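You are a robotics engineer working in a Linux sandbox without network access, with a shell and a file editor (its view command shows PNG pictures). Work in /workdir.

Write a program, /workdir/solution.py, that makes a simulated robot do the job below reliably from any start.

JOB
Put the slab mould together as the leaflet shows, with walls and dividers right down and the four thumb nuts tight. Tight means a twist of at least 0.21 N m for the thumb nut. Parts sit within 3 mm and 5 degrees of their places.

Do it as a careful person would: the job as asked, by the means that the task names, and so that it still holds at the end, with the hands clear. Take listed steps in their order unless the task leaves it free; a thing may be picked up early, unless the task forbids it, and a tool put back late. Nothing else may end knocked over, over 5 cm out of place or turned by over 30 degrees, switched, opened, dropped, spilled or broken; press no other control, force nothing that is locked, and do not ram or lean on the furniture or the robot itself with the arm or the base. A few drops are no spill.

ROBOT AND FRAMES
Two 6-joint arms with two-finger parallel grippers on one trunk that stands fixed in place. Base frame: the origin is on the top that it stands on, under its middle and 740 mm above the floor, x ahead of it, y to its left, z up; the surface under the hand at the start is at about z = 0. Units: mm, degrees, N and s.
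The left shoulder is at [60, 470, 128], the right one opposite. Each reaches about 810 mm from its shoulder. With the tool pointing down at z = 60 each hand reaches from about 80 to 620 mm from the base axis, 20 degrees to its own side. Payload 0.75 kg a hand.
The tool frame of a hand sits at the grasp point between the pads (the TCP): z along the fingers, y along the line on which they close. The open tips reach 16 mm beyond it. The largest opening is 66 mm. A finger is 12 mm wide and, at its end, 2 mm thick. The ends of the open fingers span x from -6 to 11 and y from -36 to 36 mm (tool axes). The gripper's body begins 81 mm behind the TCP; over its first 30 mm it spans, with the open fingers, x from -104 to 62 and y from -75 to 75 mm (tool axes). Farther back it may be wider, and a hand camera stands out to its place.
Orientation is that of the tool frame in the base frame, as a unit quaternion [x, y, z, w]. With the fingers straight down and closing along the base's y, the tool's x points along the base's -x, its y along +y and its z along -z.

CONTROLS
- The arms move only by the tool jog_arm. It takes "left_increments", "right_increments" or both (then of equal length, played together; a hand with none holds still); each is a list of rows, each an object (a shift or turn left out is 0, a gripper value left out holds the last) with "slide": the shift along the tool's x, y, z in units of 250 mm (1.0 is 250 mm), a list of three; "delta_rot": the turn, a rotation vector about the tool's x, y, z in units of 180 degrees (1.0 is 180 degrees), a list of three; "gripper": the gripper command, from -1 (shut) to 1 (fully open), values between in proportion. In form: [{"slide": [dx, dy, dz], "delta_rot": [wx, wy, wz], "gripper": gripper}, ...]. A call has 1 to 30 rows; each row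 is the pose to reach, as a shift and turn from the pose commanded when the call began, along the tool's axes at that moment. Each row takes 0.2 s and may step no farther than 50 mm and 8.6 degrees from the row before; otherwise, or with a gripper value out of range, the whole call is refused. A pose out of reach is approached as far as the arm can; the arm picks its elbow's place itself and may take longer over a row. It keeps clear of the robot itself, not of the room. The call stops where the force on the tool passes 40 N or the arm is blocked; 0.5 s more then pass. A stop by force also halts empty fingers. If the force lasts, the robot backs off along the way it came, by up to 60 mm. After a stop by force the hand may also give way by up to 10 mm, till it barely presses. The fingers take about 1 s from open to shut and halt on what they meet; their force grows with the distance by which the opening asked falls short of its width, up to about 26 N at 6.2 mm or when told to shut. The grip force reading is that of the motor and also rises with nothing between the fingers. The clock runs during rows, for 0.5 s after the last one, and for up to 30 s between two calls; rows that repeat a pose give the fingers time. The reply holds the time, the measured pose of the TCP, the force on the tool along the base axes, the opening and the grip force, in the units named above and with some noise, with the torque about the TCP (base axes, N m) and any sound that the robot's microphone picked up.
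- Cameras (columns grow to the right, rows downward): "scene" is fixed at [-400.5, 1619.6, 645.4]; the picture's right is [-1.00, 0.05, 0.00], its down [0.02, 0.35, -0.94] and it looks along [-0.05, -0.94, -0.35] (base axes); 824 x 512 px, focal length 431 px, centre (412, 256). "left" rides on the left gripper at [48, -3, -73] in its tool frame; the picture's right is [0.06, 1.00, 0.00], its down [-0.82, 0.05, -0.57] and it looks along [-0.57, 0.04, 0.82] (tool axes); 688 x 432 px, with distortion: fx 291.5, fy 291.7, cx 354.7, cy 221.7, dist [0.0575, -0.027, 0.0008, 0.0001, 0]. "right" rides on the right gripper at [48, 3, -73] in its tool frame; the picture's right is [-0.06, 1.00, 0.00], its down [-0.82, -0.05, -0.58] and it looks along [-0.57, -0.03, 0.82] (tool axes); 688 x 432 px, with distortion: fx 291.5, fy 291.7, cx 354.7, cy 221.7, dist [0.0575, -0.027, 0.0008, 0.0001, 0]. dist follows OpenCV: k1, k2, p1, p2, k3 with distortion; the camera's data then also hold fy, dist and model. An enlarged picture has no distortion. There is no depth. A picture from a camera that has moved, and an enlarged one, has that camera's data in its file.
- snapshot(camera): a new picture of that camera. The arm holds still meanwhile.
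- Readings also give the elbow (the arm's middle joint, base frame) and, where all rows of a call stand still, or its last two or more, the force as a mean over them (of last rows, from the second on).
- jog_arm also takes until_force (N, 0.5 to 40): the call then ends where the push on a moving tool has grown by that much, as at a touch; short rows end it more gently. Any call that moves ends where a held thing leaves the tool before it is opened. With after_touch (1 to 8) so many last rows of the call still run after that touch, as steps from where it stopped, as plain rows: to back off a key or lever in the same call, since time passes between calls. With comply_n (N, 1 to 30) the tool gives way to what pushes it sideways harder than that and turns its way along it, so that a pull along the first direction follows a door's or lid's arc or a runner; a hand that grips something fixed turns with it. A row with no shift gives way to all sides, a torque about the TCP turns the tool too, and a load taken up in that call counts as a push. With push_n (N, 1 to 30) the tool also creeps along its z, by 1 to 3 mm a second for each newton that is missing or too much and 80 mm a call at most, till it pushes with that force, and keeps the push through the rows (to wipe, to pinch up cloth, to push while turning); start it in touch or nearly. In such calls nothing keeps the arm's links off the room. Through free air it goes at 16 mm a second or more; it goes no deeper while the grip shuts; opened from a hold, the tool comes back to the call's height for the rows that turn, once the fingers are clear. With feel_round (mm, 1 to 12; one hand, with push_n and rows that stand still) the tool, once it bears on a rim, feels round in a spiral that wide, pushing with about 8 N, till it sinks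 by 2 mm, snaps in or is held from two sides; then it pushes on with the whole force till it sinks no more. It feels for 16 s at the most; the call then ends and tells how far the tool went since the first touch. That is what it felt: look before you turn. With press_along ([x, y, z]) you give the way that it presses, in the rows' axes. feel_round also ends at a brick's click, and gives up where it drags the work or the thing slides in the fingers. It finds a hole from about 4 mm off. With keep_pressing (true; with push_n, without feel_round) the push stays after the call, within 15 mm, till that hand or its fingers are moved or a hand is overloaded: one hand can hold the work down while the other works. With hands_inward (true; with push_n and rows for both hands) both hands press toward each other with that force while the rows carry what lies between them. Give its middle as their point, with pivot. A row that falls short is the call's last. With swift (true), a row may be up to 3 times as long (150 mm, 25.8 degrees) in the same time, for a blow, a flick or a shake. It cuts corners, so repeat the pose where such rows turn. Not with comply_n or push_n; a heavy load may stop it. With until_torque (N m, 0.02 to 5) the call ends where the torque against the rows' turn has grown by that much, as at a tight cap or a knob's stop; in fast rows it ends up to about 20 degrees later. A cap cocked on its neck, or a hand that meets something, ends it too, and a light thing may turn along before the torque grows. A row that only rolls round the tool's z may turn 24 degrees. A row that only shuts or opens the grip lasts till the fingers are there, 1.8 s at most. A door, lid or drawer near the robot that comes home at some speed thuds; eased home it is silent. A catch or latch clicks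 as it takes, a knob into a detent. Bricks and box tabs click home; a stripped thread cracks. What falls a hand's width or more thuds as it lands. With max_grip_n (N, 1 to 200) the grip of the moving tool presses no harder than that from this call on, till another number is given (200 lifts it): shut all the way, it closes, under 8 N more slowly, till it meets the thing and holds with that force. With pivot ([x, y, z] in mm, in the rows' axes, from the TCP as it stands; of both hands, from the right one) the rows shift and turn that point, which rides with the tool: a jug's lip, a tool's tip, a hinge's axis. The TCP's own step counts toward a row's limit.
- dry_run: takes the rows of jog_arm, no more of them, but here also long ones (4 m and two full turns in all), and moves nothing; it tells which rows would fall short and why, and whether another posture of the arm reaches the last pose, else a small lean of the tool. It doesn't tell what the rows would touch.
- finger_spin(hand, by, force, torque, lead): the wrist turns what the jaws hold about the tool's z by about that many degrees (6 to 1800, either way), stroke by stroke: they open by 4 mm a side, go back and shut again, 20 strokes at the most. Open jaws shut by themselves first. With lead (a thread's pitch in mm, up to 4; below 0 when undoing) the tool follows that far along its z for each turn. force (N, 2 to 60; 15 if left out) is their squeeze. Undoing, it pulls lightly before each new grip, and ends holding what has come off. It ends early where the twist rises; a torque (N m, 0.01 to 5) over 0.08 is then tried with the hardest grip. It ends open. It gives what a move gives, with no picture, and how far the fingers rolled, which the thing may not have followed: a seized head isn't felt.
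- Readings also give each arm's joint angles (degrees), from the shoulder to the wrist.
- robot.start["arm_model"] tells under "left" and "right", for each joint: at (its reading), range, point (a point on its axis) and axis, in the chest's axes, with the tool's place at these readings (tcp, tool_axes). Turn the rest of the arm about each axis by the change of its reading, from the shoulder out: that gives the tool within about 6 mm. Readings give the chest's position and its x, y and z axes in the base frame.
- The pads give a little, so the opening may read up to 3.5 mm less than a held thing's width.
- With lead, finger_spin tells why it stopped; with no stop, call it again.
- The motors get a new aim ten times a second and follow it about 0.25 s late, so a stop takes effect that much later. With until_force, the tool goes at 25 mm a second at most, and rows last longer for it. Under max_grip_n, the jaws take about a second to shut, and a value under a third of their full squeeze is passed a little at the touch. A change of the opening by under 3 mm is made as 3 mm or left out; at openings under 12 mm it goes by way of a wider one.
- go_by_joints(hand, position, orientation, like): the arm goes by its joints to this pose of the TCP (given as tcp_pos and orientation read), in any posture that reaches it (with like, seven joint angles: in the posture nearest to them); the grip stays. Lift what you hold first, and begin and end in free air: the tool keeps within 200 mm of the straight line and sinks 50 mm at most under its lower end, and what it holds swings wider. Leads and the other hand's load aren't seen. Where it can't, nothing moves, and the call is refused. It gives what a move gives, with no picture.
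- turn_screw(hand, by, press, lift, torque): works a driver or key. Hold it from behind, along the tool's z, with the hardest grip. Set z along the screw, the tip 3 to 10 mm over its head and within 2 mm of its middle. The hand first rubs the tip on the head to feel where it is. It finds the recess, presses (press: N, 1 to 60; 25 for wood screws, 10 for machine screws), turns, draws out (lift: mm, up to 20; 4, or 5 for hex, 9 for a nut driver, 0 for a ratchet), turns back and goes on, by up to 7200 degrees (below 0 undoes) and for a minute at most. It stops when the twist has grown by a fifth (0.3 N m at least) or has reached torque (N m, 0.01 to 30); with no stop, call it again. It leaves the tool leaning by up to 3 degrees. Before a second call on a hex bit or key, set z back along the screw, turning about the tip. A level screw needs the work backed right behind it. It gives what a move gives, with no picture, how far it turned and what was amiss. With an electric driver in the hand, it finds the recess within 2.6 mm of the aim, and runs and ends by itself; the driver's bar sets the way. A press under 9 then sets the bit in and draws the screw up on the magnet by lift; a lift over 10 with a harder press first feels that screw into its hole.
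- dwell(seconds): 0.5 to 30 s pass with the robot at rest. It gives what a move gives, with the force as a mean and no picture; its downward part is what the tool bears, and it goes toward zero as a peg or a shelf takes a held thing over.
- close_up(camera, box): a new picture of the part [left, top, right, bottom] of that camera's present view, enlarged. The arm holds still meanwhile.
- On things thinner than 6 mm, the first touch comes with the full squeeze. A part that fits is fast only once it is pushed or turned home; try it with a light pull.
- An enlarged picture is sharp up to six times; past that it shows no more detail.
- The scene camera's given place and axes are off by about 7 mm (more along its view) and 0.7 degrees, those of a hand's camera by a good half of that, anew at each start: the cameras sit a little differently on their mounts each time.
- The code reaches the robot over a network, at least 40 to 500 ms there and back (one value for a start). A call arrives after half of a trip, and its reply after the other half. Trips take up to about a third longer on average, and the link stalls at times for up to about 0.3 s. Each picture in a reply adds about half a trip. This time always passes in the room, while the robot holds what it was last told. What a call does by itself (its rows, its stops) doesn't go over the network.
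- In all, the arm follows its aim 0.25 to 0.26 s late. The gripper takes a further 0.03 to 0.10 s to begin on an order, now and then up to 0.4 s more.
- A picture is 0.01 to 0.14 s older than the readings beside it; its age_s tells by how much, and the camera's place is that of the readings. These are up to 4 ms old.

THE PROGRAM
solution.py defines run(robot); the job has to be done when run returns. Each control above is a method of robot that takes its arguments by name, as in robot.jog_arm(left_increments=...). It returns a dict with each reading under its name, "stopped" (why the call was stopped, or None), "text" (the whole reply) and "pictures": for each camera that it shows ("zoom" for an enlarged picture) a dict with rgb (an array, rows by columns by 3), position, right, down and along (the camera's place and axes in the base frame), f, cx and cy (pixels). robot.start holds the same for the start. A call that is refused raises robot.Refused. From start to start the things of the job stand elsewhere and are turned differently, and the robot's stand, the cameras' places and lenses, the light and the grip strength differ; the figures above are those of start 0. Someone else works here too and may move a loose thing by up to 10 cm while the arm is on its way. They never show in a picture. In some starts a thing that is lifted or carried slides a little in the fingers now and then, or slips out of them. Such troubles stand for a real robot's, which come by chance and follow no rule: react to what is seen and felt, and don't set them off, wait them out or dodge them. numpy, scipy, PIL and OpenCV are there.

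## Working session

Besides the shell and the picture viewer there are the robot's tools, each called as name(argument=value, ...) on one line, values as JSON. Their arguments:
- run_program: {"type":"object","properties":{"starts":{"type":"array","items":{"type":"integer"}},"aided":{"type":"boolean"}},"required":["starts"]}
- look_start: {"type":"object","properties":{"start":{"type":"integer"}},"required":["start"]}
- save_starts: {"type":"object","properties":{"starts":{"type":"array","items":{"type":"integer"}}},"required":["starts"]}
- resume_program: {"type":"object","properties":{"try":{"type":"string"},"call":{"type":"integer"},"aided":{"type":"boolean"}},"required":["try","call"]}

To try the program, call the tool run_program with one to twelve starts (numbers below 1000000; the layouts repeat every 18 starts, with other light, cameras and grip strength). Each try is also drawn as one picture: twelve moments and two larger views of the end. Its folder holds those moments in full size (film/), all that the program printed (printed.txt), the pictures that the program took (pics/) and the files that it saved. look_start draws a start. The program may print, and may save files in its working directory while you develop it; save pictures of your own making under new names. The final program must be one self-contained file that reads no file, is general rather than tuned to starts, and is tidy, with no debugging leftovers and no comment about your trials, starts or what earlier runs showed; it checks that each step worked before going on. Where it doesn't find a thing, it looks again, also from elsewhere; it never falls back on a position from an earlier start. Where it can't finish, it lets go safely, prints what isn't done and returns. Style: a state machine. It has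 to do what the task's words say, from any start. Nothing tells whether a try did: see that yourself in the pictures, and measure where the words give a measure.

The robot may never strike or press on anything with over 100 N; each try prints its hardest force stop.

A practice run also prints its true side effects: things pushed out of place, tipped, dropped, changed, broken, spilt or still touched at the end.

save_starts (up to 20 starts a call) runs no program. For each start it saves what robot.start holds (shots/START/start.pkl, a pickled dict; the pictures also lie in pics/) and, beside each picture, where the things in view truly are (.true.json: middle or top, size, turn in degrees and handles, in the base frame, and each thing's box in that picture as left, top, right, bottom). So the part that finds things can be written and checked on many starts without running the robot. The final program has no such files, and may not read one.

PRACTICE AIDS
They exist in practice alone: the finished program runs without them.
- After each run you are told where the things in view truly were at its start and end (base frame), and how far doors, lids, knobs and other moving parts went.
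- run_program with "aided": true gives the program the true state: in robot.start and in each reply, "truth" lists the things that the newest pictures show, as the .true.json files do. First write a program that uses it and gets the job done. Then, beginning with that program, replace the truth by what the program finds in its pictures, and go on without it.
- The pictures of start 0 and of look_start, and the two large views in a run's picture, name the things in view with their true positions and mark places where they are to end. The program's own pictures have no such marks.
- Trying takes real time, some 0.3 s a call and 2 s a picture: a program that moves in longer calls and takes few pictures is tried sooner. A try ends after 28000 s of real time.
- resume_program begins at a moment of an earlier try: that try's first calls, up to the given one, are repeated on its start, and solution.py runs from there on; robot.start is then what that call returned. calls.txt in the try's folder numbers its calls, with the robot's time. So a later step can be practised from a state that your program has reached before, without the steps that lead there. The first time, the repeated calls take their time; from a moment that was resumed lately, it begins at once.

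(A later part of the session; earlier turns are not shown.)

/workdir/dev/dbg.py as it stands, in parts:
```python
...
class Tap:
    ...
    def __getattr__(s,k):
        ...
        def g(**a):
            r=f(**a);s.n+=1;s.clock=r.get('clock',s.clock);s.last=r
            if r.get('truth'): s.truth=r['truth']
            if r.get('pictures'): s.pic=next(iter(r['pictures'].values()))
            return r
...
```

```bash
cd /workdir && sed -i "s/s.clock=r.get('clock',s.clock);s.last=r/s.clock=r.get('clock',s.clock);s.last={**(s.last or {}),**r}/" dev/dbg.py && grep -n "s.last" dev/dbg.py && tail -5 runs/024_start1010/printed.txt; cat src/a_head.py src/b_shapes.py src/c_vision.py
```

```text
10:    def __init__(s,r): s.r=r;s.start=r.start;s.Refused=r.Refused;s.clock=0;s.truth=r.start.get('truth');s.n=0;s.last=None;s.pic=None
14:            r=f(**a);s.n+=1;s.clock=r.get('clock',s.clock);s.last={**(s.last or {}),**r}
    ~~~~~~~~~~~~^^^
  File "solution.py", line 2430, in _observe
    log(f' obs{len(keep)} s{self.support:.2f}',fm(m[0]),'|',fm(m[1]),'Fz %.0f'%TAP.last[self.arm.side+'_contact_force'][2],'su',fm((m-pre).ravel()[[0,1,4,2,5]]))
                                                                               ~~~~~~~~^^^^^^^^^^^^^^^^^^^^^^^^^^^^^^^^
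KeyError: 'left_contact_force'
"""Puts the slab mould together: side walls, end walls, long dividers, short dividers, nuts.

Every part is located by fitting its outline to the hand cameras' pictures. While one hand
sets a part in, the other one watches and tells how far the part is from its place.
Lengths are in mm, angles in degrees; a pose is a 4 x 4 matrix.
"""
import itertools
from collections import Counter
from contextlib import suppress
from dataclasses import dataclass
from operator import itemgetter

import cv2
import numpy as np

cv2.setNumThreads(1)

# ---------------------------------------------------------------------------- poses

X, Y, Z = np.eye(3)
DEG = np.pi / 180
inv = np.linalg.inv
norm = np.linalg.norm
first = itemgetter(0)


def unit(v):
    v = np.asarray(v, float)
    return v / np.maximum(norm(v, axis=-1, keepdims=True), 1e-12)


def rot(vector):
    """The rotation matrix of a rotation vector."""
    return cv2.Rodrigues(np.asarray(vector, float) * DEG)[0]


def turn_y(angle):
    c, s = np.cos(angle * DEG), np.sin(angle * DEG)
    return np.array([[c, 0, s], [0, 1, 0], [-s, 0, c]])


def turn_z(angle):
    c, s = np.cos(angle * DEG), np.sin(angle * DEG)
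    return np.array([[c, -s, 0], [s, c, 0], [0, 0, 1]])


def rotvec(matrix):
    """The rotation vector of a rotation matrix or a pose."""
    r = matrix[:3, :3]
    if np.trace(r) > 2.9999:
        return np.array([r[2, 1] - r[1, 2], r[0, 2] - r[2, 0], r[1, 0] - r[0, 1]]) / 2 / DEG
    return cv2.Rodrigues(np.ascontiguousarray(r))[0].ravel() / DEG


def quat_matrix(quaternion):
    x, y, z, w = unit(quaternion)
    return rot(unit([x, y, z]) * 2 * np.arctan2(norm([x, y, z]), w) / DEG)


def pose(position=(0, 0, 0), rotation=None):
    result = np.eye(4)
    result[:3, 3] = position
    if rotation is not None:
        result[:3, :3] = rotation
    return result


def apply(frame, points):
    return np.asarray(points, float) @ frame[:3, :3].T + frame[:3, 3]


def nudged(frame, step):
    """The pose shifted by step[:3] and turned about its own origin by step[3:] (base axes)."""
    return pose(frame[:3, 3] + step[:3], rot(step[3:]) @ frame[:3, :3])


def difference(frame, origin):
    """The step that nudges origin onto frame."""
    return np.r_[frame[:3, 3] - origin[:3, 3], rotvec(frame[:3, :3] @ origin[:3, :3].T)]


def raised(frame, height):
    return pose(Z * height) @ frame


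def at_height(frame, height):
    return raised(frame, height - frame[2, 3])


def heading(vector):
    return np.arctan2(vector[1], vector[0]) / DEG


def wrap(angle, period=360):
    return (angle + period / 2) % period - period / 2


def angle_between(a, b):
    return np.arccos(np.clip(unit(a) @ unit(b), -1, 1)) / DEG


def flat_pose(x, y, z, yaw):
    return pose((x, y, z), rot(Z * yaw))


def hand_axes(yaw, pitch=0.0):
    """Fingers down and the camera facing along yaw; pitch swings the fingers that way."""
    return rot(Z * yaw) @ rot(-Y * pitch) @ np.diag([-1.0, 1.0, -1.0])


# ---------------------------------------------------------------------------- the parts

class Shape:
    """Points along the edges of a solid, and boxes that tell what the solid hides."""

    def __init__(self, name, size, bevel=0.0, roughness=0.0):
        self.name, self.size, self.bevel, self.roughness = name, np.array(size, float), bevel, roughness
        self.rows = np.zeros((0, 16))
        self.boxes = np.zeros((0, 2, 3))

    def _add(self, points, tangents, faces, widths, radius):
        count = len(points)
        columns = [points, tangents, *faces, widths, [radius], np.arange(count)[:, None] - count // 2]
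        rows = np.hstack([np.broadcast_to(c, (count, np.shape(c)[-1])) for c in columns])
        self.rows = np.vstack([self.rows, rows])

    def edge(self, a, b, faces, widths, radius=None):
        """A straight edge between two faces, given by their normals and widths."""
        a, b = np.array(a, float), np.array(b, float)
        half = max(int(norm(b - a) / 2 - 1.2), 0)
        points = (a + b) / 2 + np.arange(-half, half + 1)[:, None] * unit(b - a)
        if radius is None:
            radius = self.bevel
            points = points - radius * (faces[0] + faces[1]) / (1 + faces[0] @ faces[1])
        self._add(points, unit(b - a), faces, widths, radius)

    def rod(self, x, y, low, high, radius):
        """The two flanks of an upright cylinder."""
        for a, b in ((low, high), (high, low)):
            self.edge((x, y, a), (x, y, b), (0 * Z, 0 * Z), (99, 99), radius)

    def rim(self, centre, radius, face, widths, hole=False):
        """A circular edge of a level face."""
        angles = np.linspace(0, 2 * np.pi, int(2 * np.pi * radius), endpoint=False)
        out = np.c_[np.cos(angles), np.sin(angles), 0 * angles]
        self._add(centre + radius * out, np.cross(Z, out), (face, -out if hole else out), widths, 0)

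    def prism(self, outline, axes, low, high):
        """An anticlockwise outline in the first two axes, drawn out along the third."""
        corners = np.array(outline, float) @ np.array(axes[:2])
        along, depth = axes[2], high - low
        sides = np.roll(corners, -1, 0) - corners
        normals, lengths = unit(np.cross(sides, along)), norm(sides, axis=1)
        for i, corner in enumerate(corners):
            for level, face in ((low, -along), (high, along)):
                start = corner + level * along
                self.edge(start, start + sides[i], (normals[i], face), (depth, abs(normals[i]) @ self.size))
            if np.cross(sides[i - 1], sides[i]) @ along > 0:
                self.edge(corner + low * along, corner + high * along,
                          (normals[i - 1], normals[i]), (lengths[i - 1], lengths[i]))

    def corners(self, margin=0.0):
        return np.array(list(itertools.product((-1, 1), repeat=3))) * (self.size / 2 + margin)

    def box(self, low, high):
        self.boxes = np.vstack([self.boxes, np.sort([low, high], axis=0)[None]])


def notched_plate(name, size, notches, depth, facing, chamfer=0.0):
    """A plate with notches (middle, width) cut into its side that faces along `facing`."""
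    shape = Shape(name, size, bevel=0.5)
    axes = (X, facing, np.cross(X, facing))
    a, b, c = (abs(axis) @ shape.size / 2 for axis in axes)
    cuts = [a] + [m + s * w / 2 for m, w in sorted(notches, reverse=True) for s in (1, -1)] + [-a]
    outline = [(-a, chamfer - b), (chamfer - a, -b), (a - chamfer, -b), (a, chamfer - b)]
    for right, left in zip(cuts[::2], cuts[1::2]):
        outline += [(right, b - depth)] if right < a else []
        outline += [(right, b - chamfer), (right - chamfer, b), (left + chamfer, b), (left, b - chamfer)]
        outline += [(left, b - depth)] if left > -a else []
        shape.box(np.dot((left, -b, -c), axes), np.dot((right, b, c), axes))
    shape.box(np.dot((-a, -b, -c), axes), np.dot((a, b - depth, c), axes))
    shape.prism(list(dict.fromkeys(outline)), axes, -c, c)
    return shape


STAND_TOP, FLOOR, WALL_TOP, STUD_TOP = 12.0, 20.0, 70.0, 82.0
STUDS = [np.array([x, y, STUD_TOP]) for x in (-119.4, 119.4) for y in (-75.7, 75.7)]


def base_shape():
    shape = Shape("base", (280, 190, FLOOR), bevel=1.5)
    shape.prism([(-140, -95), (140, -95), (140, 95), (-140, 95)], (X, Y, Z), 0, FLOOR)
    shape.box((-140, -95, 0), (140, 95, FLOOR))
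    for x, y, top in STUDS:
        shape.rod(x, y, FLOOR, top - 2, 3.0)
        shape.rim((x, y, top), 2.0, Z, (4, 2))
        shape.box((x - 2, y - 2, FLOOR), (x + 2, y + 2, top - 1))
    return shape


BASE = base_shape()
SIDE_WALL = notched_plate("side wall", (256.4, 16, 50), [(-103.7, 13.4), (-33, 5.4), (33, 5.4), (103.7, 13.4)], 4, Y)
END_WALL = notched_plate("end wall", (142, 12, 50), [(-23, 5.4), (23, 5.4)], 4, Y)
LONG_DIVIDER = notched_plate("long divider", (202, 4, 62), [(-33, 5.4), (33, 5.4)], 31.4, Z, chamfer=2)
SHORT_DIVIDER = notched_plate("short divider", (142, 4, 62), [(-23, 5.4), (23, 5.4)], 31.4, -Z, chamfer=2)
for hole_x in (-119.4, 119.4):
    SIDE_WALL.rim((hole_x, 0, 25), 3.7, Z, (5, 50), hole=True)


def nut_shape():
    """A thumb nut, boss down."""
    shape = Shape("thumb nut", (28, 28, 18), roughness=0.3)
    for radius, low, high, widths in ((13.7, -2, 9, (10, 11)), (9.5, -9, -2, (5, 7))):
        shape.rod(0, 0, low - 2, high + 2, radius)
        shape.rim((0, 0, low), radius, -Z, widths)
        for angle in (22.5, 45, 67.5):
            x, y = radius * np.cos(angle * DEG), radius * np.sin(angle * DEG)
            shape.box((-x, -y, low), (x, y, high))
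    shape.rim((0, 0, 9), 13.7, Z, (10, 11))
    shape.rim((0, 0, 9), 3.2, Z, (10, 9), hole=True)
    shape.rim((0, 0, -9), 4.3, -Z, (5, 9), hole=True)
    return shape


def leaflet_shape():
    """The front of the leaflet, which leans back from its lower edge."""
    shape = Shape("leaflet", (193, 420, 265), roughness=0.5)
    corners = [(193, -210, 265), (0, -210, 0), (0, 210, 0), (193, 210, 265)]
    for a, b in zip(corners, corners[1:]):
        shape.edge(a, b, (0 * Z, 0 * Z), (99, 99), 0)
    return shape


NUT, LEAFLET = nut_shape(), leaflet_shape()
PLATES = (SIDE_WALL, END_WALL, LONG_DIVIDER, SHORT_DIVIDER)
STAND_BOXES = np.array([[(-60, -115, 0), (60, 115, STAND_TOP)],
                        [(-56, -65, 0), (-40, 115, 26)], [(40, -65, 0), (56, 115, 26)]])
MOULD_BOXES = np.array([[(-143, -98, 0), (143, 98, FLOOR)], [(-135, -91, 0), (135, 91, 88)]])


def box_gaps(points, frame, boxes):
    """How far each point lies outside the nearest of the boxes that stand in this frame."""
    local = apply(inv(frame), points)[:, None]
    return np.maximum(boxes[:, 0] - local, local - boxes[:, 1]).max(axis=2).min(axis=1)


def finger_shape(opening):
    """The outlines of the two fingers as their own camera sees them, in the tool frame."""
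    shape = Shape("fingers", (1, 1, 1))
    for side in (1, -1):
        far, tip, near, back, root = ((x, side * (opening / 2 + y), z) for x, y, z in FINGER)
        for a, b in ((far, tip), (tip, near), (back, root)):
            shape.edge(a, b, (0 * Z, 0 * Z), (99, 99), 0)
    return shape


FINGER = ((-21.65, 5.5, -40), (-1.75, -0.07, 15), (8.35, -0.07, 15), (8.35, 1.67, 15), (16.45, 19.1, -25))


class Body:
    """Shapes that move as one: parts holds each shape with its pose in the body's frame."""

    def __init__(self, frame, *shapes):
        self.pose = self.seat = frame
        self.parts = [(shape, np.eye(4)) for shape in shapes]


# ---------------------------------------------------------------------------- pictures

class View:
    """A picture with its lens and the pose of its camera."""

    def __init__(self, picture, frame):
        self.pose = frame
        self.image = cv2.GaussianBlur(np.asarray(picture["rgb"], np.float32), (0, 0), 0.6)
        self.size = np.array(self.image.shape[1::-1])
        self.focal = np.array([picture["f"], picture.get("fy", picture["f"])], float)
        self.centre = np.array([picture["cx"], picture["cy"]], float) - 0.5
        self.lens = np.array(picture.get("dist", np.zeros(5)), float)
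        self.blind = np.zeros(self.image.shape[:2], np.uint8)

    def project(self, points):
        local = (np.atleast_2d(points) - self.pose[:3, 3]) @ self.pose[:3, :3]
        x, y = (local[:, :2] / np.maximum(local[:, 2:], 1.0)).T
        k1, k2, p1, p2, k3 = self.lens
        r2 = np.minimum(x * x + y * y, 2.5)
        gain = 1 + r2 * (k1 + r2 * (k2 + r2 * k3)) + 2 * (p1 * y + p2 * x) * (r2 < 2.5)
        return np.c_[x * gain + p2 * r2, y * gain + p1 * r2] * self.focal + self.centre

    def span(self, point, length):
        """How many pixels a length near a point covers."""
        return length * self.focal[0] / norm(point - self.pose[:3, 3])

    def shows(self, pixels, margin=3):
        inside = np.all((pixels >= margin) & (pixels < self.size - margin), axis=1)
        u, v = np.clip(pixels, 0, self.size - 1).astype(int).T
        return inside & (self.blind[v, u] == 0)

    def colours(self, pixels):
        return cv2.remap(self.image, pixels.astype(np.float32), None, cv2.INTER_LINEAR,
                         borderMode=cv2.BORDER_REPLICATE)


def hidden(points, eye, bodies):
    """Which points have one of the bodies between them and the eye."""
    result = np.zeros(len(points), bool)
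    for body in bodies:
        for shape, place in body.parts:
            back = inv(body.pose @ place)
            start = apply(back, points)
            way = apply(back, eye) - start + 1e-9
            inset = 0.15 + 0.45 * shape.bevel
            boxes = shape.boxes + np.array([[inset], [-inset]])
            enter, leave = 0.0, 1.0
            for k in range(3):
                a, b = ((boxes[:, side, k, None] - start[:, k]) / way[:, k] for side in (0, 1))
                enter, leave = np.maximum(enter, np.minimum(a, b)), np.minimum(leave, np.maximum(a, b))
            result |= (enter < leave).any(axis=0)
    return result


def contour(view, shape, frame, spacing):
    """Points on the edges of a shape that face the camera, with tangents and spread in pixels."""
    rows = shape.rows
    sight = apply(inv(frame), view.pose[:3, 3]) - rows[:, :3]
    distance = norm(sight, axis=1)
    sight /= distance[:, None]
    scale = view.focal[0] / distance
    across = np.sqrt(np.maximum(1 - np.sum(sight * rows[:, 3:6], axis=1) ** 2, 1e-4))
    stride = 2 ** np.round(np.log2(np.maximum(spacing / (scale * across), 1)))
    facing = np.c_[np.sum(sight * rows[:, 6:9], axis=1), np.sum(sight * rows[:, 9:12], axis=1)]
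    keep = (rows[:, 15] % stride == 0) & (facing.max(axis=1) >= 0) & (across > 0.2)
    keep &= (facing.min(axis=1) <= 0) | (np.sum(rows[:, 6:9] * rows[:, 9:12], axis=1) < 0.5)
    rows, sight, facing, scale = rows[keep], sight[keep], facing[keep], (scale / across)[keep]
    ridge = unit(rows[:, 6:9] + rows[:, 9:12])
    out = unit(np.cross(rows[:, 3:6], sight))
    out[np.sum(out * ridge, axis=1) < 0] *= -1
    crease = facing.min(axis=1) > 0
    out[crease] = ridge[crease]
    slimmest = np.where(facing > 0, facing * rows[:, 12:14], 99).min(axis=1) * scale
    spread = 0.5 + np.where(slimmest < 3.5, 0.5 * slimmest, 0) + crease * (0.2 + 0.4 * rows[:, 14] * scale)
    spread += shape.roughness * view.span(frame[:3, 3], 1)
    return apply(frame, rows[:, :3] + out * rows[:, 14:15]), rows[:, 3:6] @ frame[:3, :3].T, spread


class Trace:
    """The visible edges of a body in a view, and the picture's contrast to both sides of them."""

    def __init__(self, view, body, scene, reach, spacing):
        self.view, self.body, self.reach = view, body, reach
        found = [contour(view, shape, body.pose @ place, spacing) for shape, place in body.parts]
        points, tangents, spread = (np.concatenate(column) for column in zip(*found))
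        pixels = view.project(points)
        keep = np.flatnonzero(view.shows(pixels))
        keep = keep[~hidden(points[keep], view.pose[:3, 3], scene)]
        self.points, self.pixels, self.spread, self.count = points[keep], pixels[keep], spread[keep], len(keep)
        if not self.count:
            return
        slopes = np.stack([view.project(self.points + 0.01 * axis) - self.pixels for axis in (X, Y, Z)], 2) * 100
        along = unit(np.einsum("nij,nj->ni", slopes, tangents[keep]))
        self.normals = along[:, ::-1] * (1, -1)
        self.pull = np.einsum("ni,nij->nj", self.normals, slopes)
        line = self.pixels[:, None] + np.arange(-reach - 1, reach + 2)[:, None] * self.normals[:, None]
        strips = [view.colours(line + s * along[:, None]) for s in (-1.5, 0, 1.5)]
        profile = sum(strips) / 3
        across = norm(profile[:, 2:] - profile[:, :-2], axis=2) / 2
        slant = norm(strips[2] - strips[0], axis=2)[:, 1:-1] / 3
        self.contrast = across
        self.strength = np.maximum(across - 1.5 * slant, 0) / np.sqrt(profile[:, 1:-1].mean(axis=2) / 128 + 0.1)

    def jacobian(self, things):
        """How far each point moves across its edge when these bodies or views are nudged."""
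        blocks = []
        for thing in things:
            sign = (thing is self.body) - (thing is self.view)
            blocks.append(sign * np.c_[self.pull, np.cross(self.points - thing.pose[:3, 3], self.pull) * DEG])
        return np.hstack(blocks)

    def peaks(self):
        """Per point and step across the edge: where exactly a contrast peaks, and its worth (0 to 1)."""
        before, here, after = self.contrast[:, :-2], self.contrast[:, 1:-1], self.contrast[:, 2:]
        shift = np.clip((before - after) / np.minimum(2 * (before - 2 * here + after), -1e-6), -0.5, 0.5)
        strength = self.strength[:, 1:-1]
        worth = strength ** 2 / (strength ** 2 + 25) * ((here >= before) & (here > after) & (strength > 2))
        return np.arange(1 - self.reach, self.reach) + shift, worth

    def support(self):
        """The share of the points that have an edge of the picture right beside them."""
        if not self.count:
            return 0.0
        offsets, worth = self.peaks()
        return float(np.mean(((abs(offsets) < 0.6 + self.spread[:, None]) & (worth > 0.25)).any(axis=1)))


def spread_of(frame, shift, turn, about=None, axes=np.eye(3)):
    """Covariance of a pose that may be shifted along, and turned about, these axes by these deviations."""
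    lever = np.kron(np.eye(2), axes)
    if about is not None:
        lever[:3, 3:] = np.cross(axes.T, frame[:3, 3] - about).T * DEG
    return lever @ np.diag(np.r_[shift * np.ones(3), turn * np.ones(3)] ** 2 + 1e-6) @ lever.T


def standing(frame, shift, turn):
    """Covariance of a thing that stands on the table."""
    return spread_of(frame, (shift, shift, 1.0), (0.3, 0.3, turn))


class Fit:
    """Moves the free bodies and views ({thing: covariance}) till the edges match the pictures.

    A thing is expected where it is, unless `expected` names another pose for it.
    """

    def __init__(self, views, bodies, free, blockers=(), expected=None):
        self.views, self.bodies, self.scene = views, bodies, [*bodies, *blockers]
        self.things = list(free)
        self.expected = [(expected or {}).get(thing, thing.pose) for thing in self.things]
        self.prior = np.zeros((6 * len(free), 6 * len(free)))
        for i, covariance in enumerate(free.values()):
            self.prior[6 * i:6 * i + 6, 6 * i:6 * i + 6] = covariance
        self.covariance = self.prior

    def _traces(self, reach, spacing):
        traces = [Trace(view, body, self.scene, reach, spacing) for view in self.views for body in self.bodies
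                  if view in self.things or body in self.things]
        return [trace for trace in traces if trace.count]

    def _strayed(self):
        return np.concatenate([difference(t.pose, e) for t, e in zip(self.things, self.expected)])

    def _nudge(self, step):
        for thing, part in zip(self.things, step.reshape(-1, 6)):
            thing.pose = nudged(thing.pose, part)

    def search(self, reach, count=400):
        """Looks for the best match within reach (pixels) with a swarm of guesses that cools down."""
        reach = int(reach)
        traces = self._traces(reach, 10)
        if not traces:
            return self
        random = np.random.default_rng(reach)
        slopes = np.vstack([trace.jacobian(self.things) for trace in traces])
        worth = np.vstack([trace.peaks()[1] for trace in traces]).astype(np.float32)
        stiffness, strayed = inv(self.prior), self._strayed()
        leverage = np.sum(slopes @ inv(slopes.T @ slopes / 25 + stiffness) * slopes, axis=1) ** 0.5 + 1e-9
        chosen = random.choice(len(slopes), min(len(slopes), 400), replace=False, p=leverage / leverage.sum())
        slopes, worth = slopes[chosen], np.pad(worth[chosen], ((0, 0), (1, 1)))
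        steps = np.arange(worth.shape[1])
        starts = np.arange(len(slopes)) * len(steps)

        def scatter(pixels):
            shape = np.linalg.cholesky(inv(slopes.T @ slopes / len(slopes) / pixels ** 2 + stiffness))
            return random.normal(size=(count, len(shape))) @ shape.T

        guesses = scatter(reach / 3)
        guesses[0] = 0
        for blur in np.geomspace(max(reach / 6, 1.5), 1.2, 5):
            table = worth.copy()
            for k in range(1, int(2 * blur) + 1):
                faded = worth * np.float32(np.exp(-0.5 * (k / blur) ** 2))
                np.maximum(table[:, k:], faded[:, :-k], out=table[:, k:])
                np.maximum(table[:, :-k], faded[:, k:], out=table[:, :-k])
            for _ in range(4):
                columns = np.clip(guesses @ slopes.T + reach + 0.5, 0, steps[-1]).astype(int)
                away = guesses + strayed
                score = 80 * table.take(starts + columns).mean(axis=1) - 0.5 * np.sum(away @ stiffness * away, axis=1)
                best = guesses[np.argsort(-score)[:count // 10]]
                guesses = np.tile(best, (10, 1)) + scatter(blur / 2) * random.uniform(0.3, 1.3, (count, 1))
                guesses[:len(best)] = best
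        self._nudge(best[0])
        return self

    def refine(self, gates=(3.0, 1.5, 1.0)):
        """Least squares on the nearest edges, with a gate (pixels) that narrows."""
        stiffness = inv(self.prior)
        for gate in gates:
            traces = self._traces(int(2 * gate + 3), 6)
            if not traces:
                break
            slopes = np.vstack([trace.jacobian(self.things) for trace in traces])
            offsets, worth = (np.vstack(column) for column in zip(*[trace.peaks() for trace in traces]))
            contrast = np.vstack([trace.contrast[:, 1:-1] for trace in traces])
            spread = np.concatenate([trace.spread for trace in traces])
            step, strayed, each = np.zeros(len(stiffness)), self._strayed(), np.arange(len(slopes))
            for _ in range(4):
                miss = (offsets - (slopes @ step)[:, None]) / (gate + spread[:, None] - 0.5)
                match = worth * np.exp(-0.5 * miss ** 2)
                pick = (match * np.sqrt(contrast)).argmax(axis=1)
                weighted = slopes.T * (match[each, pick] / (2 * spread) ** 2)
                self.covariance = inv(weighted @ slopes + stiffness)
                step = self.covariance @ (weighted @ offsets[each, pick] - stiffness @ strayed)
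            self._nudge(step)
        return self

    def run(self, reach):
        if reach > 16:
            self.search(reach)
        return self.search(min(reach, max(reach / 3, 12))).refine()

    def support(self, *bodies, least=15):
        """The share of the bodies' visible edges that the pictures confirm."""
        traces = [Trace(view, body, self.scene, 4, 6) for view in self.views for body in bodies]
        return sum(t.support() * t.count for t in traces) / max(sum(t.count for t in traces), least)
```

```bash
cd /workdir && cat src/d_arm.py src/f_room.py
```

```text
# ---------------------------------------------------------------------------- the arms

FULL_OPENING = 66.0
TOUCH = 22.0
SLIDE = 8.0
JOINT_PLAY = np.array([0.28, 1.45, 0.95, 0.32, 0.55, 0.38])
SAG = np.array([0, -0.3, -0.2, 0, 0, 0])
PINCH = np.array([2.5, 0.0, 8.0])
HAND_BALLS = np.array([
    (0, 0, -5, 24), (0, 30, -45, 32), (0, -30, -45, 32), (0, 42, -98, 38), (0, -42, -98, 38),
    (45, 0, -88, 27), (-42, 0, -105, 36), (-76, 0, -108, 34), (0, 0, -145, 45), (0, 0, -200, 45)], float)


class Trouble(Exception):
    """A step did not work."""


class Lost(Trouble):
    """The pictures do not show a thing where it should be."""


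class Slipped(Trouble):
    """A part has left the fingers."""


class Blocked(Trouble):
    """There is no free way to a pose."""


@dataclass
class Load:
    """A part in a hand, with its pose in the tool frame and the hand's pose when it was taken."""
    shape: Shape
    grip: np.ndarray
    source: np.ndarray = None


class Linkage:
    """An arm's geometry, and the errors by which its hand lies off its joint readings."""

    # Joint offsets, shift of the foot, sag of three joints, shift and tilt of the tool.
    ERROR_SPREAD = np.array([1, .5, .4, 2.5, 1.3, 2.5, 3.5, 3.5, 1.2, .4, .4, .2, .4, .4, .6, .2, .2])

    def __init__(self, model, chest):
        used = [0, 1, 3, 4, 5, 6]
        points = np.array(model["point"])[used]
        self.limits = np.array(model["range"])[used]
        self.mirror = np.sign(model["axis"][0][2])
        self.shoulder = points[1] + np.round(chest)
        upper = points[2] - points[1]
        self.upper, self.fore = norm(upper), norm(points[4] - points[2])
        self.hand = norm(model["tcp"] - points[4])
        self.crank = angle_between(upper, Z) * np.sign(upper @ np.cross(model["axis"][1], Z)) - model["at"][1]
        self.errors = np.zeros(len(self.ERROR_SPREAD))

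    def elbow(self, q):
        return self.shoulder + self.upper * (turn_z(self.mirror * q[0]) @ turn_y(q[1] + self.crank))[:, 2]

    def forward(self, q):
        """The tool pose that the robot reads at these joint angles."""
        fore = turn_z(self.mirror * q[0]) @ turn_y(q[1] + q[2])
        tool = fore @ turn_z(self.mirror * q[3]) @ turn_y(q[4]) @ turn_z(self.mirror * q[5])
        return pose(self.elbow(q) + self.fore * fore[:, 2] + self.hand * tool[:, 2], tool)

    def wrist(self, frame):
        return frame[:3, 3] - self.hand * frame[:3, 2]

    def stretch(self, frame):
        """How far the wrist is from being out of reach."""
        return self.upper + self.fore - norm(self.wrist(frame) - self.shoulder)

    def backward(self, frame):
        way = self.wrist(frame) - self.shoulder
        cosine = (way @ way - self.upper ** 2 - self.fore ** 2) / (2 * self.upper * self.fore)
        bend = np.arccos(np.clip(cosine, -1, 1))
        lean = angle_between(way, Z) - np.arctan2(self.fore * np.sin(bend), self.upper + self.fore * np.cos(bend)) / DEG
        r = (turn_z(heading(way)) @ turn_y(lean + bend / DEG)).T @ frame[:3, :3]
        return np.array([self.mirror * heading(way), lean - self.crank, bend / DEG + self.crank,
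                         self.mirror * heading(r[:, 2]), angle_between(r[:, 2], Z),
                         self.mirror * heading(r[2] * (-1, 1, 0))])

    def _bent(self, q, errors):
        slopes = np.sin(np.array([q[1] + self.crank, q[1] + q[2], q[1] + q[2] + q[4]]) * DEG)
        levers = np.cumsum((slopes * (self.upper, self.fore, self.hand))[::-1])[::-1] / 400
        result = errors[:6].copy()
        result[[1, 2, 4]] += errors[9:12] * levers
        return result

    def true_pose(self, q, errors=None):
        errors = self.errors if errors is None else errors
        tool = pose(errors[12:15], rot([*errors[15:17], 0]))
        return pose(errors[6:9]) @ self.forward(q + self._bent(q, errors)) @ tool

    def joints(self, frame):
        """The joint readings at which the hand truly has this pose."""
        tool = pose(self.errors[12:15], rot([*self.errors[15:17], 0]))
        q = self.backward(pose(-self.errors[6:9]) @ frame @ inv(tool))
        return q - self._bent(q, self.errors)

    def allows(self, q, margin=4):
        inside = np.all((q > self.limits[:, 0] + margin) & (q < self.limits[:, 1] - margin))
        return inside and q[2] > self.crank + 6 + margin and q[4] > 8 + margin

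    def strain(self, frame):
        """0 for a comfortable pose, more near the arm's limits, infinite beyond them."""
        if self.stretch(frame) < 3:
            return np.inf
        q = self.joints(frame)
        if not self.allows(q, 7):
            return np.inf
        excess = [(45 - q[2]) / 8, (35 - q[4]) / 12, (q[4] - 110) / 8, (abs(q[5]) - 150) / 12, (q[2] - 140) / 12]
        return float(np.sum(np.maximum(excess, 0) ** 2))

    def balls(self, frame):
        """Balls (x, y, z, radius) that fill the hand and the forearm."""
        wrist, elbow = self.wrist(frame), self.elbow(self.backward(frame))
        forearm = wrist + np.linspace(0.15, 1, 6)[:, None] * (elbow - wrist)
        return np.vstack([np.c_[apply(frame, HAND_BALLS[:, :3]), HAND_BALLS[:, 3]], np.c_[forearm, np.full(6, 42)]])

    def route(self, start, goal):
        """Poses along the straight way of the joints, eased in and out."""
        a, b = self.joints(start), self.joints(goal)
        way = difference(goal, start)
        count = int(max(norm(way[:3]) / 32, norm(way[3:]) / 6, abs(b - a).max() / 12)) + 2
        share = np.linspace(0, 1, count + 1)[1:]
        return [self.true_pose(a + t * (b - a)) for t in share - 0.05 * np.sin(2 * np.pi * share)]


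class Arm:
    """One arm: moves to true poses in spite of its joints' friction, and takes pictures."""

    def __init__(self, robot, side):
        self.robot, self.side, self.partner = robot, side, None
        self.links = Linkage(robot.start["arm_model"][side], robot.start["chest position"])
        self.read(robot.start)
        self.aim = self.q.copy()
        self.rest_lag, self.adrift = np.zeros(6), False
        picture = robot.start["pictures"][side]
        axes = np.array([picture["right"], picture["down"], picture["along"]]).T
        self.eye = inv(self.links.forward(self.q)) @ pose(picture["position"], rot(rotvec(axes)))
        self.nominal_eye, self.lens = self.eye, View(picture, self.eye)
        self.sign = np.sign(self.links.shoulder[1])
        self.park = pose((290, self.sign * 350, 230), hand_axes(-self.sign * 30))
        self.load = None

    def take(self, reply):
        self.read(reply)
        self.partner.read(reply)

    def read(self, reply):
        keys = ("tcp_pos", "orientation", "joint angles", "wrist_torque", "gripper_width")
        position, orientation, angles, self.torque, self.opening = (reply[f"{self.side}_{key}"] for key in keys)
        self.posture = {"position": list(position), "orientation": list(orientation), "like": list(angles)}
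        self.q = self.links.backward(pose(position, quat_matrix(orientation)))

    @property
    def pose(self):
        return self.links.true_pose(self.q)

    def tucked(self, frame):
        """The pose with the same bearing from the shoulder, but drawn in as far as the parking pose."""
        q = self.links.joints(self.park)
        q[[0, 5]] = self.links.joints(frame)[[0, 5]]
        return self.links.true_pose(q)

    def resume(self, reply, aims):
        """Takes over after the robot has ended a call early and moved the commanded pose to the tool."""
        self.adrift = True
        if "on the row's line" in reply["text"]:
            line = np.vstack([np.linspace(a, b, 12) for a, b in zip(aims, aims[1:])])
            here, frames = self.links.forward(self.q), [self.links.forward(aim) for aim in line]
            self.aim = line[np.argmin([norm((frame - here)[:3, 3]) for frame in frames])]
        else:
            self.aim, self.rest_lag = self.q + SAG, SAG.copy()

    def realign(self):
        """Commands the present pose outright: rows count from the commanded pose, which a stop leaves uncertain."""
        self.adrift = False
        with suppress(self.robot.Refused):
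            reply = self.robot.go_by_joints(hand=self.side, **self.posture)
            self.aim, self.rest_lag = self.q, SAG.copy()
            self.take(reply)

    def play(self, aims, opening=None, **options):
        """Commands these joint angles row by row; tells whether all rows were played."""
        while len(aims):
            start = inv(self.links.forward(self.aim))
            rows, last, played = [], np.eye(4), [self.aim]
            while len(aims) and len(rows) < 30:
                reached, relative = aims[0], start @ self.links.forward(aims[0])
                step = inv(last) @ relative
                rolls_only = np.array_equal(reached[:5], played[-1][:5])
                excess = max(norm(step[:3, 3]) / 46, norm(rotvec(step)) / (23 if rolls_only else 8.3))
                if excess > 1:
                    reached = played[-1] + (reached - played[-1]) / (int(excess) + 1.5)
                    relative = start @ self.links.forward(reached)
                else:
                    aims = aims[1:]
                rows.append({"slide": (relative[:3, 3] / 250).tolist(), "delta_rot": (rotvec(relative) / 180).tolist()})
                if opening is not None:
                    rows[-1]["gripper"] = 2 * min(opening / FULL_OPENING, 1) - 1
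                played.append(reached)
                last = relative
                if norm(rotvec(relative)) > 155:
                    break
            reply = self.robot.jog_arm(**{self.side + "_increments": rows}, **options)
            self.aim = played[-1]
            self.take(reply)
            if reply["stopped"] or "out of reach" in reply["text"]:
                self.resume(reply, played)
                if "left the tool" in reply["text"]:
                    raise Slipped("a part slipped out of the fingers")
                return False
        return True

    def follow(self, poses, opening=None, free=True, **options):
        """Moves through true poses; each joint's aim leads by what its friction holds it back."""
        path = np.array([self.q] + [self.links.joints(frame) for frame in poses])
        lag, anchor, aims = self.aim - self.q, self.q.copy(), []
        way = np.zeros(6)
        for q in path[1:]:
            turning = abs(q - anchor) > 0.04
            way = np.where(turning, np.sign(q - anchor), way)
            anchor = np.where(turning, q, anchor)
            aims.append(q + np.where(way == 0, lag, self.rest_lag + way * JOINT_PLAY / 2))
        before = self.q
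        arrived = self.play(aims, opening, **options)
        if free:
            if not arrived:
                raise Trouble(f"the {self.side} arm was stopped on its way")
            lag = self.aim - self.q
            sliding = (way != 0) & (abs(self.q - before) > 0.5)
            self.rest_lag += sliding * (lag - way * JOINT_PLAY / 2 - self.rest_lag) / 2
        return arrived

    def line(self, *goals, step=12.0, opening=None, free=True, **options):
        """Straight moves through the goals."""
        start, poses = self.pose, []
        for goal in goals:
            if not self.links.allows(self.links.joints(goal), 1):
                raise Trouble(f"a pose is out of the {self.side} arm's reach")
            way = difference(goal, start)
            count = int(max(norm(way[:3]) / step, norm(way[3:]) / min(step / 2, 6))) + 1
            poses += [nudged(start, way * (i + 1) / count) for i in range(count)]
            start = goal
        return self.follow(poses, opening, free, **options)

    def swung(self, shift, yaw, point):
        """The hand's pose when the wrist alone shifts a point sideways and turns it about the vertical."""
        frame = self.pose
        wrist = self.links.wrist(frame)
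        lever = point - wrist
        miss = np.asarray(shift)[:2] - np.cross(Z * yaw * DEG, lever)[:2]
        turn = rot([-miss[1] / lever[2] / DEG, miss[0] / lever[2] / DEG, yaw])
        return pose(wrist - turn @ wrist, turn) @ frame

    def slopes(self, point):
        """How a tool point shifts, and the hand turns about the vertical, per degree of each joint."""
        frames = [self.links.true_pose(self.q + 0.1 * step) @ pose(point) for step in np.eye(6)]
        return 10 * np.array([difference(frame, self.pose @ pose(point))[[0, 1, 2, 5]] for frame in frames]).T

    def steer(self, goal, point, lever, within=0.3):
        """Lines a tool point up so that dip() brings it to the goal, and with it the ends of a lever.

        Small steps only make a joint stick and jump, so each correction takes a run-up from one side.
        """
        joints, run_up = [0, 1, 4, 5], np.array([0.4, 0, 0.9, 0.8])
        lag, landings = (self.rest_lag + JOINT_PLAY / 3)[joints], np.ones(4)
        scale = np.array([1, 1, 1, lever * DEG])
        for attempt in range(10):
            slopes = self.slopes(point)[:, joints] * scale[:, None]
            way = difference(goal @ pose(point), self.pose @ pose(point))[[0, 1, 2, 5]] * scale
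            step = np.linalg.solve(slopes, way) * (run_up > 0)
            moving = norm(slopes, axis=0) * abs(step) > within + 0.04 * attempt
            if not moving.any():
                break
            aims = np.tile(self.aim, (4, 1))
            aims[:, joints] = np.where(moving, self.q[joints] + step + lag, self.aim[joints])
            aims[:, joints] -= np.outer((1, 1, 0.4, 0), run_up * moving)
            self.play(list(aims))
            landings += moving
            lag += moving * ((self.aim - self.q)[joints] - lag) / (landings - 0.5)

    def before_dip(self, goal, point, height):
        """The pose from which the shoulder alone lowers a tool point by this height onto the goal."""
        q = self.links.joints(goal)
        radius = norm(apply(goal, point)[:2] - self.links.shoulder[:2])
        return self.links.true_pose(q - np.eye(6)[1] * height / radius / DEG)

    def dip(self, goal, point):
        """Lowers a tool point to the goal's level by the shoulder, which moves smoothly while the rest stays put."""
        depth = apply(self.pose, point)[2] - apply(goal, point)[2]
        end = self.aim.copy()
        end[1] = self.q[1] - depth / self.slopes(point)[2, 1] + self.rest_lag[1] + JOINT_PLAY[1] / 2
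        self.play(list(np.linspace(self.aim, end, 4 + int(abs(depth) / 2))[1:]))

    def wiggle(self, point, radius, lever):
        """Circles a point by the wrist alone and keeps up the push; the ends of a lever get their own turn."""
        turns = np.linspace(0, 4 * np.pi, 17)[1:]
        poses = [self.swung(radius * min(t / 5, 1) * np.array([np.cos(t), np.sin(t)]),
                            0.6 * radius / lever / DEG * np.sin(1.5 * t), point) for t in turns]
        self.follow([*poses, self.pose], free=False)

    def roll(self, angle, step=20.0, **options):
        """Turns the hand about its own axis, clockwise as seen from the wrist, by the last joint alone."""
        turns = np.linspace(0, angle * self.links.mirror, int(abs(angle) / step) + 2)[1:]
        return self.play([self.aim + turn * np.eye(6)[5] for turn in turns], **options)

    def relax(self):
        """Takes the strain off the joints, so that the hand neither creeps on nor leans on anything."""
        self.play([self.q + self.rest_lag])

    def grip(self, opening):
        """Opens or shuts the fingers; they get another go if a stop halts them."""
        for _ in range(3):
            if self.play([self.aim, self.aim], opening):
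                break

    def holds(self, shape):
        """Whether the shut fingers stand as far apart as this part is thick."""
        return 0.975 * shape.size[1] - 2.8 < self.opening < shape.size[1] + 1.2

    def finger_cover(self, view):
        """The part of one of this hand's pictures that its own fingers cover."""
        cover = np.zeros_like(view.blind)
        corners = [(-27, 7, -55), *FINGER[1:4], (18, 22, -32), (24, 24, -44), (24, 60, -44), (10, 60, -70)]
        for side in (1, -1):
            points = np.array([(x, side * (self.opening / 2 + y), z) for x, y, z in corners])
            cv2.fillPoly(cover, [view.project(apply(view.pose @ inv(self.eye), points)).astype(np.int32)], 1)
        return cv2.dilate(cover, np.ones((9, 9), np.uint8))

    def lens_at(self, frame):
        """What the camera would take in with the hand at this pose."""
        self.lens.pose = frame @ self.eye
        self.lens.blind = self.finger_cover(self.lens)
        return self.lens

    def look(self, points=None, most=5.0):
        """A picture, enlarged to hold just these points if any are given."""
        box = None
        if points is not None:
            pixels = self.lens_at(self.pose).project(points)
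            low, high, size = np.maximum(pixels.min(0), 0), np.minimum(pixels.max(0), self.lens.size), self.lens.size
            zoom = min(most, *(size / np.maximum(high - low + 16, 1)))
            if zoom > 1.15:
                corner = np.clip((low + high - size / zoom) / 2, 0, size - size / zoom)
                box = [int(v) for v in (*corner, *(corner + size / zoom))]
        reply = self.robot.close_up(camera=self.side, box=box) if box else self.robot.snapshot(camera=self.side)
        view = View(next(iter(reply["pictures"].values())), self.pose @ self.eye)
        view.blind = self.finger_cover(view)
        return view

    def viewpoint(self, target, yaw, elevation, distance, off_axis=20):
        """The pose from which the camera sees the target that far from its axis, clear of the fingers."""
        sight = self.eye[:3, :3] @ rot(X * off_axis) @ Z
        axes = hand_axes(yaw, 90 - elevation - angle_between(sight, Z))
        return pose(target - axes @ (distance * sight + self.eye[:3, 3]), axes)

    def balls(self, frame, load=None):
        """Balls (x, y, z, radius) that fill the arm and what it carries, even if that slides down a little."""
        load = load or self.load
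        if load is None:
            return self.links.balls(frame)
        x, _, z = load.shape.size / 2
        rim = [(u, 0, v) for u in np.linspace(-x, x, 7) for v in (-z - SLIDE, z)]
        return np.vstack([self.links.balls(frame), np.c_[apply(frame @ load.grip, rim), np.full(len(rim), 8)]])

    def blocker(self, frame):
        """The hand as something that hides things from the other camera."""
        shape = Shape("hand", (1, 1, 1))
        half = self.opening / 2
        for side in (1, -1):
            for x0, x1, wide, z0, z1 in ((-7, 12, 8, 17, 2), (-15, 16, 17, 2, -20), (-27, 24, 32, -20, -81)):
                shape.box((x0, side * (half - 1), z0), (x1, side * (half + wide), z1))
        shape.box((-104, -75, -81), (62, 75, -240))
        return Body(frame, shape)


# ---------------------------------------------------------------------------- getting about

CRUISE = 92.0
MAST_RADIUS = 35.0


class Room:
    """What the arms have to keep clear of, and how they get from pose to pose."""

    def __init__(self, robot):
        self.arms = [Arm(robot, side) for side in ("left", "right")]
        self.arms[1].partner, self.arms[0].partner = self.arms
        self.leaflet = None

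    def gap(self, balls, others=None):
        """How far these balls stay from the mast, the leaflet and the other balls."""
        centres = balls[:, :3]
        gaps = norm(centres[:, :2], axis=1) - MAST_RADIUS
        if self.leaflet is not None:
            x, y, z = apply(inv(self.leaflet), centres).T
            gaps = np.minimum(gaps, np.max([0.589 * z - 0.808 * x, abs(y) - 215, z - 270], axis=0))
        if others is not None:
            apart = norm(centres[:, None] - others[:, :3], axis=2) - others[:, 3]
            gaps = np.minimum(gaps, apart.min(axis=1) - 10)
        return (gaps - balls[:, 3]).min()

    @staticmethod
    def lowest(balls):
        return (balls[:, 2] - balls[:, 3]).min()

    def aloft(self, arm, frame, load=None):
        """The pose straight above this one at which the arm clears all that stands on the table."""
        return raised(frame, max(CRUISE + 2 - self.lowest(arm.balls(frame, load)), 0))

    def way(self, arm, start, goal, others):
        """Poses that lead from start to goal clear of everything, or None."""
        margin = min(15, self.gap(arm.balls(start), others) - 3, self.gap(arm.balls(goal)) - 3)
        hump = arm.links.route(start, goal)
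        hump = raised(hump[len(hump) // 2], 50)
        out, back = arm.tucked(start), arm.tucked(goal)
        for stops in ([], [hump], [back], [out], [raised(start, 60), raised(goal, 60)], [out, back],
                      [raised(start, 40), out, back, raised(goal, 40)], [out, arm.park, back]):
            if all(np.isfinite(arm.links.strain(stop)) for stop in stops):
                stops = [start, *stops, goal]
                way = [frame for a, b in zip(stops, stops[1:]) for frame in arm.links.route(a, b)]
                if all(self.gap(balls, others) > margin and self.lowest(balls) > CRUISE - 4
                       for balls in map(arm.balls, way)):
                    return way
        return None

    def rise(self, arm):
        """Lifts the hand clear; where straight up is out of reach, it leans toward its parking pose."""
        high = self.aloft(arm, arm.pose)
        if high[2, 3] > arm.pose[2, 3] + 1:
            lean = difference(arm.park, high)
            goals = (self.aloft(arm, nudged(high, share * lean)) for share in np.arange(0, 1, 0.05))
            arm.line(next((goal for goal in goals if arm.links.allows(arm.links.joints(goal), 1)), arm.park))

    def travel(self, arm, goal, opening=None):
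        """Up, across and down to the goal; the other arm makes room if it has to and is free."""
        end, other = self.aloft(arm, goal), arm.partner
        if not arm.links.allows(arm.links.joints(end), 1):
            raise Trouble(f"a pose is out of the {arm.side} arm's reach")
        self.rise(arm)
        if arm.adrift:
            arm.realign()
        start = self.aloft(arm, arm.pose)
        way = self.way(arm, start, end, other.balls(other.pose))
        if way is None and not other.load and norm(difference(other.pose, other.park)) > 30:
            self.travel(other, other.park)
            way = self.way(arm, start, end, other.balls(other.pose))
        if way is None:
            raise Blocked(f"the {arm.side} arm's way is blocked")
        arm.follow(way, opening)
        if end[2, 3] > goal[2, 3] + 1:
            arm.line(goal)

    def put_back(self, arm):
        """Lowers what the hand holds to where it was taken from, as far as it goes, and lets go of it."""
        hand, foot = arm.load.source, apply(arm.load.grip, -Z * arm.load.shape.size[2] / 2)
        with suppress(Trouble):
            entry = raised(hand, 12 * (arm.load.shape in PLATES))
            self.travel(arm, arm.before_dip(entry, foot, 12))
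            arm.steer(entry, foot, arm.load.shape.size[0] / 2)
            arm.dip(entry, foot)
            for _ in range(3):
                if arm.line(hand, step=2.5, free=False, until_force=TOUCH) and (arm.pose - hand)[2, 3] < 5:
                    break
                arm.wiggle(apply(arm.pose, foot), 2.5, arm.load.shape.size[0] / 2)
        arm.grip(arm.opening + 18)
        arm.load = None

    def viewpoints(self, arm, target, yaw, elevation, distances, off_axis, others=None):
        """The poses at these distances from which the arm can look at a point, each with its strain."""
        for distance in distances:
            frame = arm.viewpoint(target, yaw, elevation, distance, off_axis)
            strain = arm.links.strain(frame)
            if strain < 12:
                balls = arm.balls(frame)
                if self.lowest(balls) > CRUISE + 2 and self.gap(balls, others) > 25:
                    yield strain, frame

    def face(self, arm, target, yaw, elevation, distance, off_axis=20):
        """Brings the camera as near as it can to this bearing, elevation and distance from a point."""
        choices = []
        for turn, tilt, scale in itertools.product((0, 20, -20, 45, -45, 80, -80), (0, 12, -12), (1, 0.85, 1.2)):
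            cost = (turn / 25) ** 2 + (tilt / 10) ** 2 + (scale != 1)
            found = self.viewpoints(arm, target, yaw + turn, elevation + tilt, [distance * scale], off_axis)
            choices += [(cost + strain, frame) for strain, frame in found]
        for _, frame in sorted(choices, key=first)[:8]:
            with suppress(Blocked):
                return self.travel(arm, frame, FULL_OPENING)
        raise Trouble(f"the {arm.side} arm has no place to look from")
```

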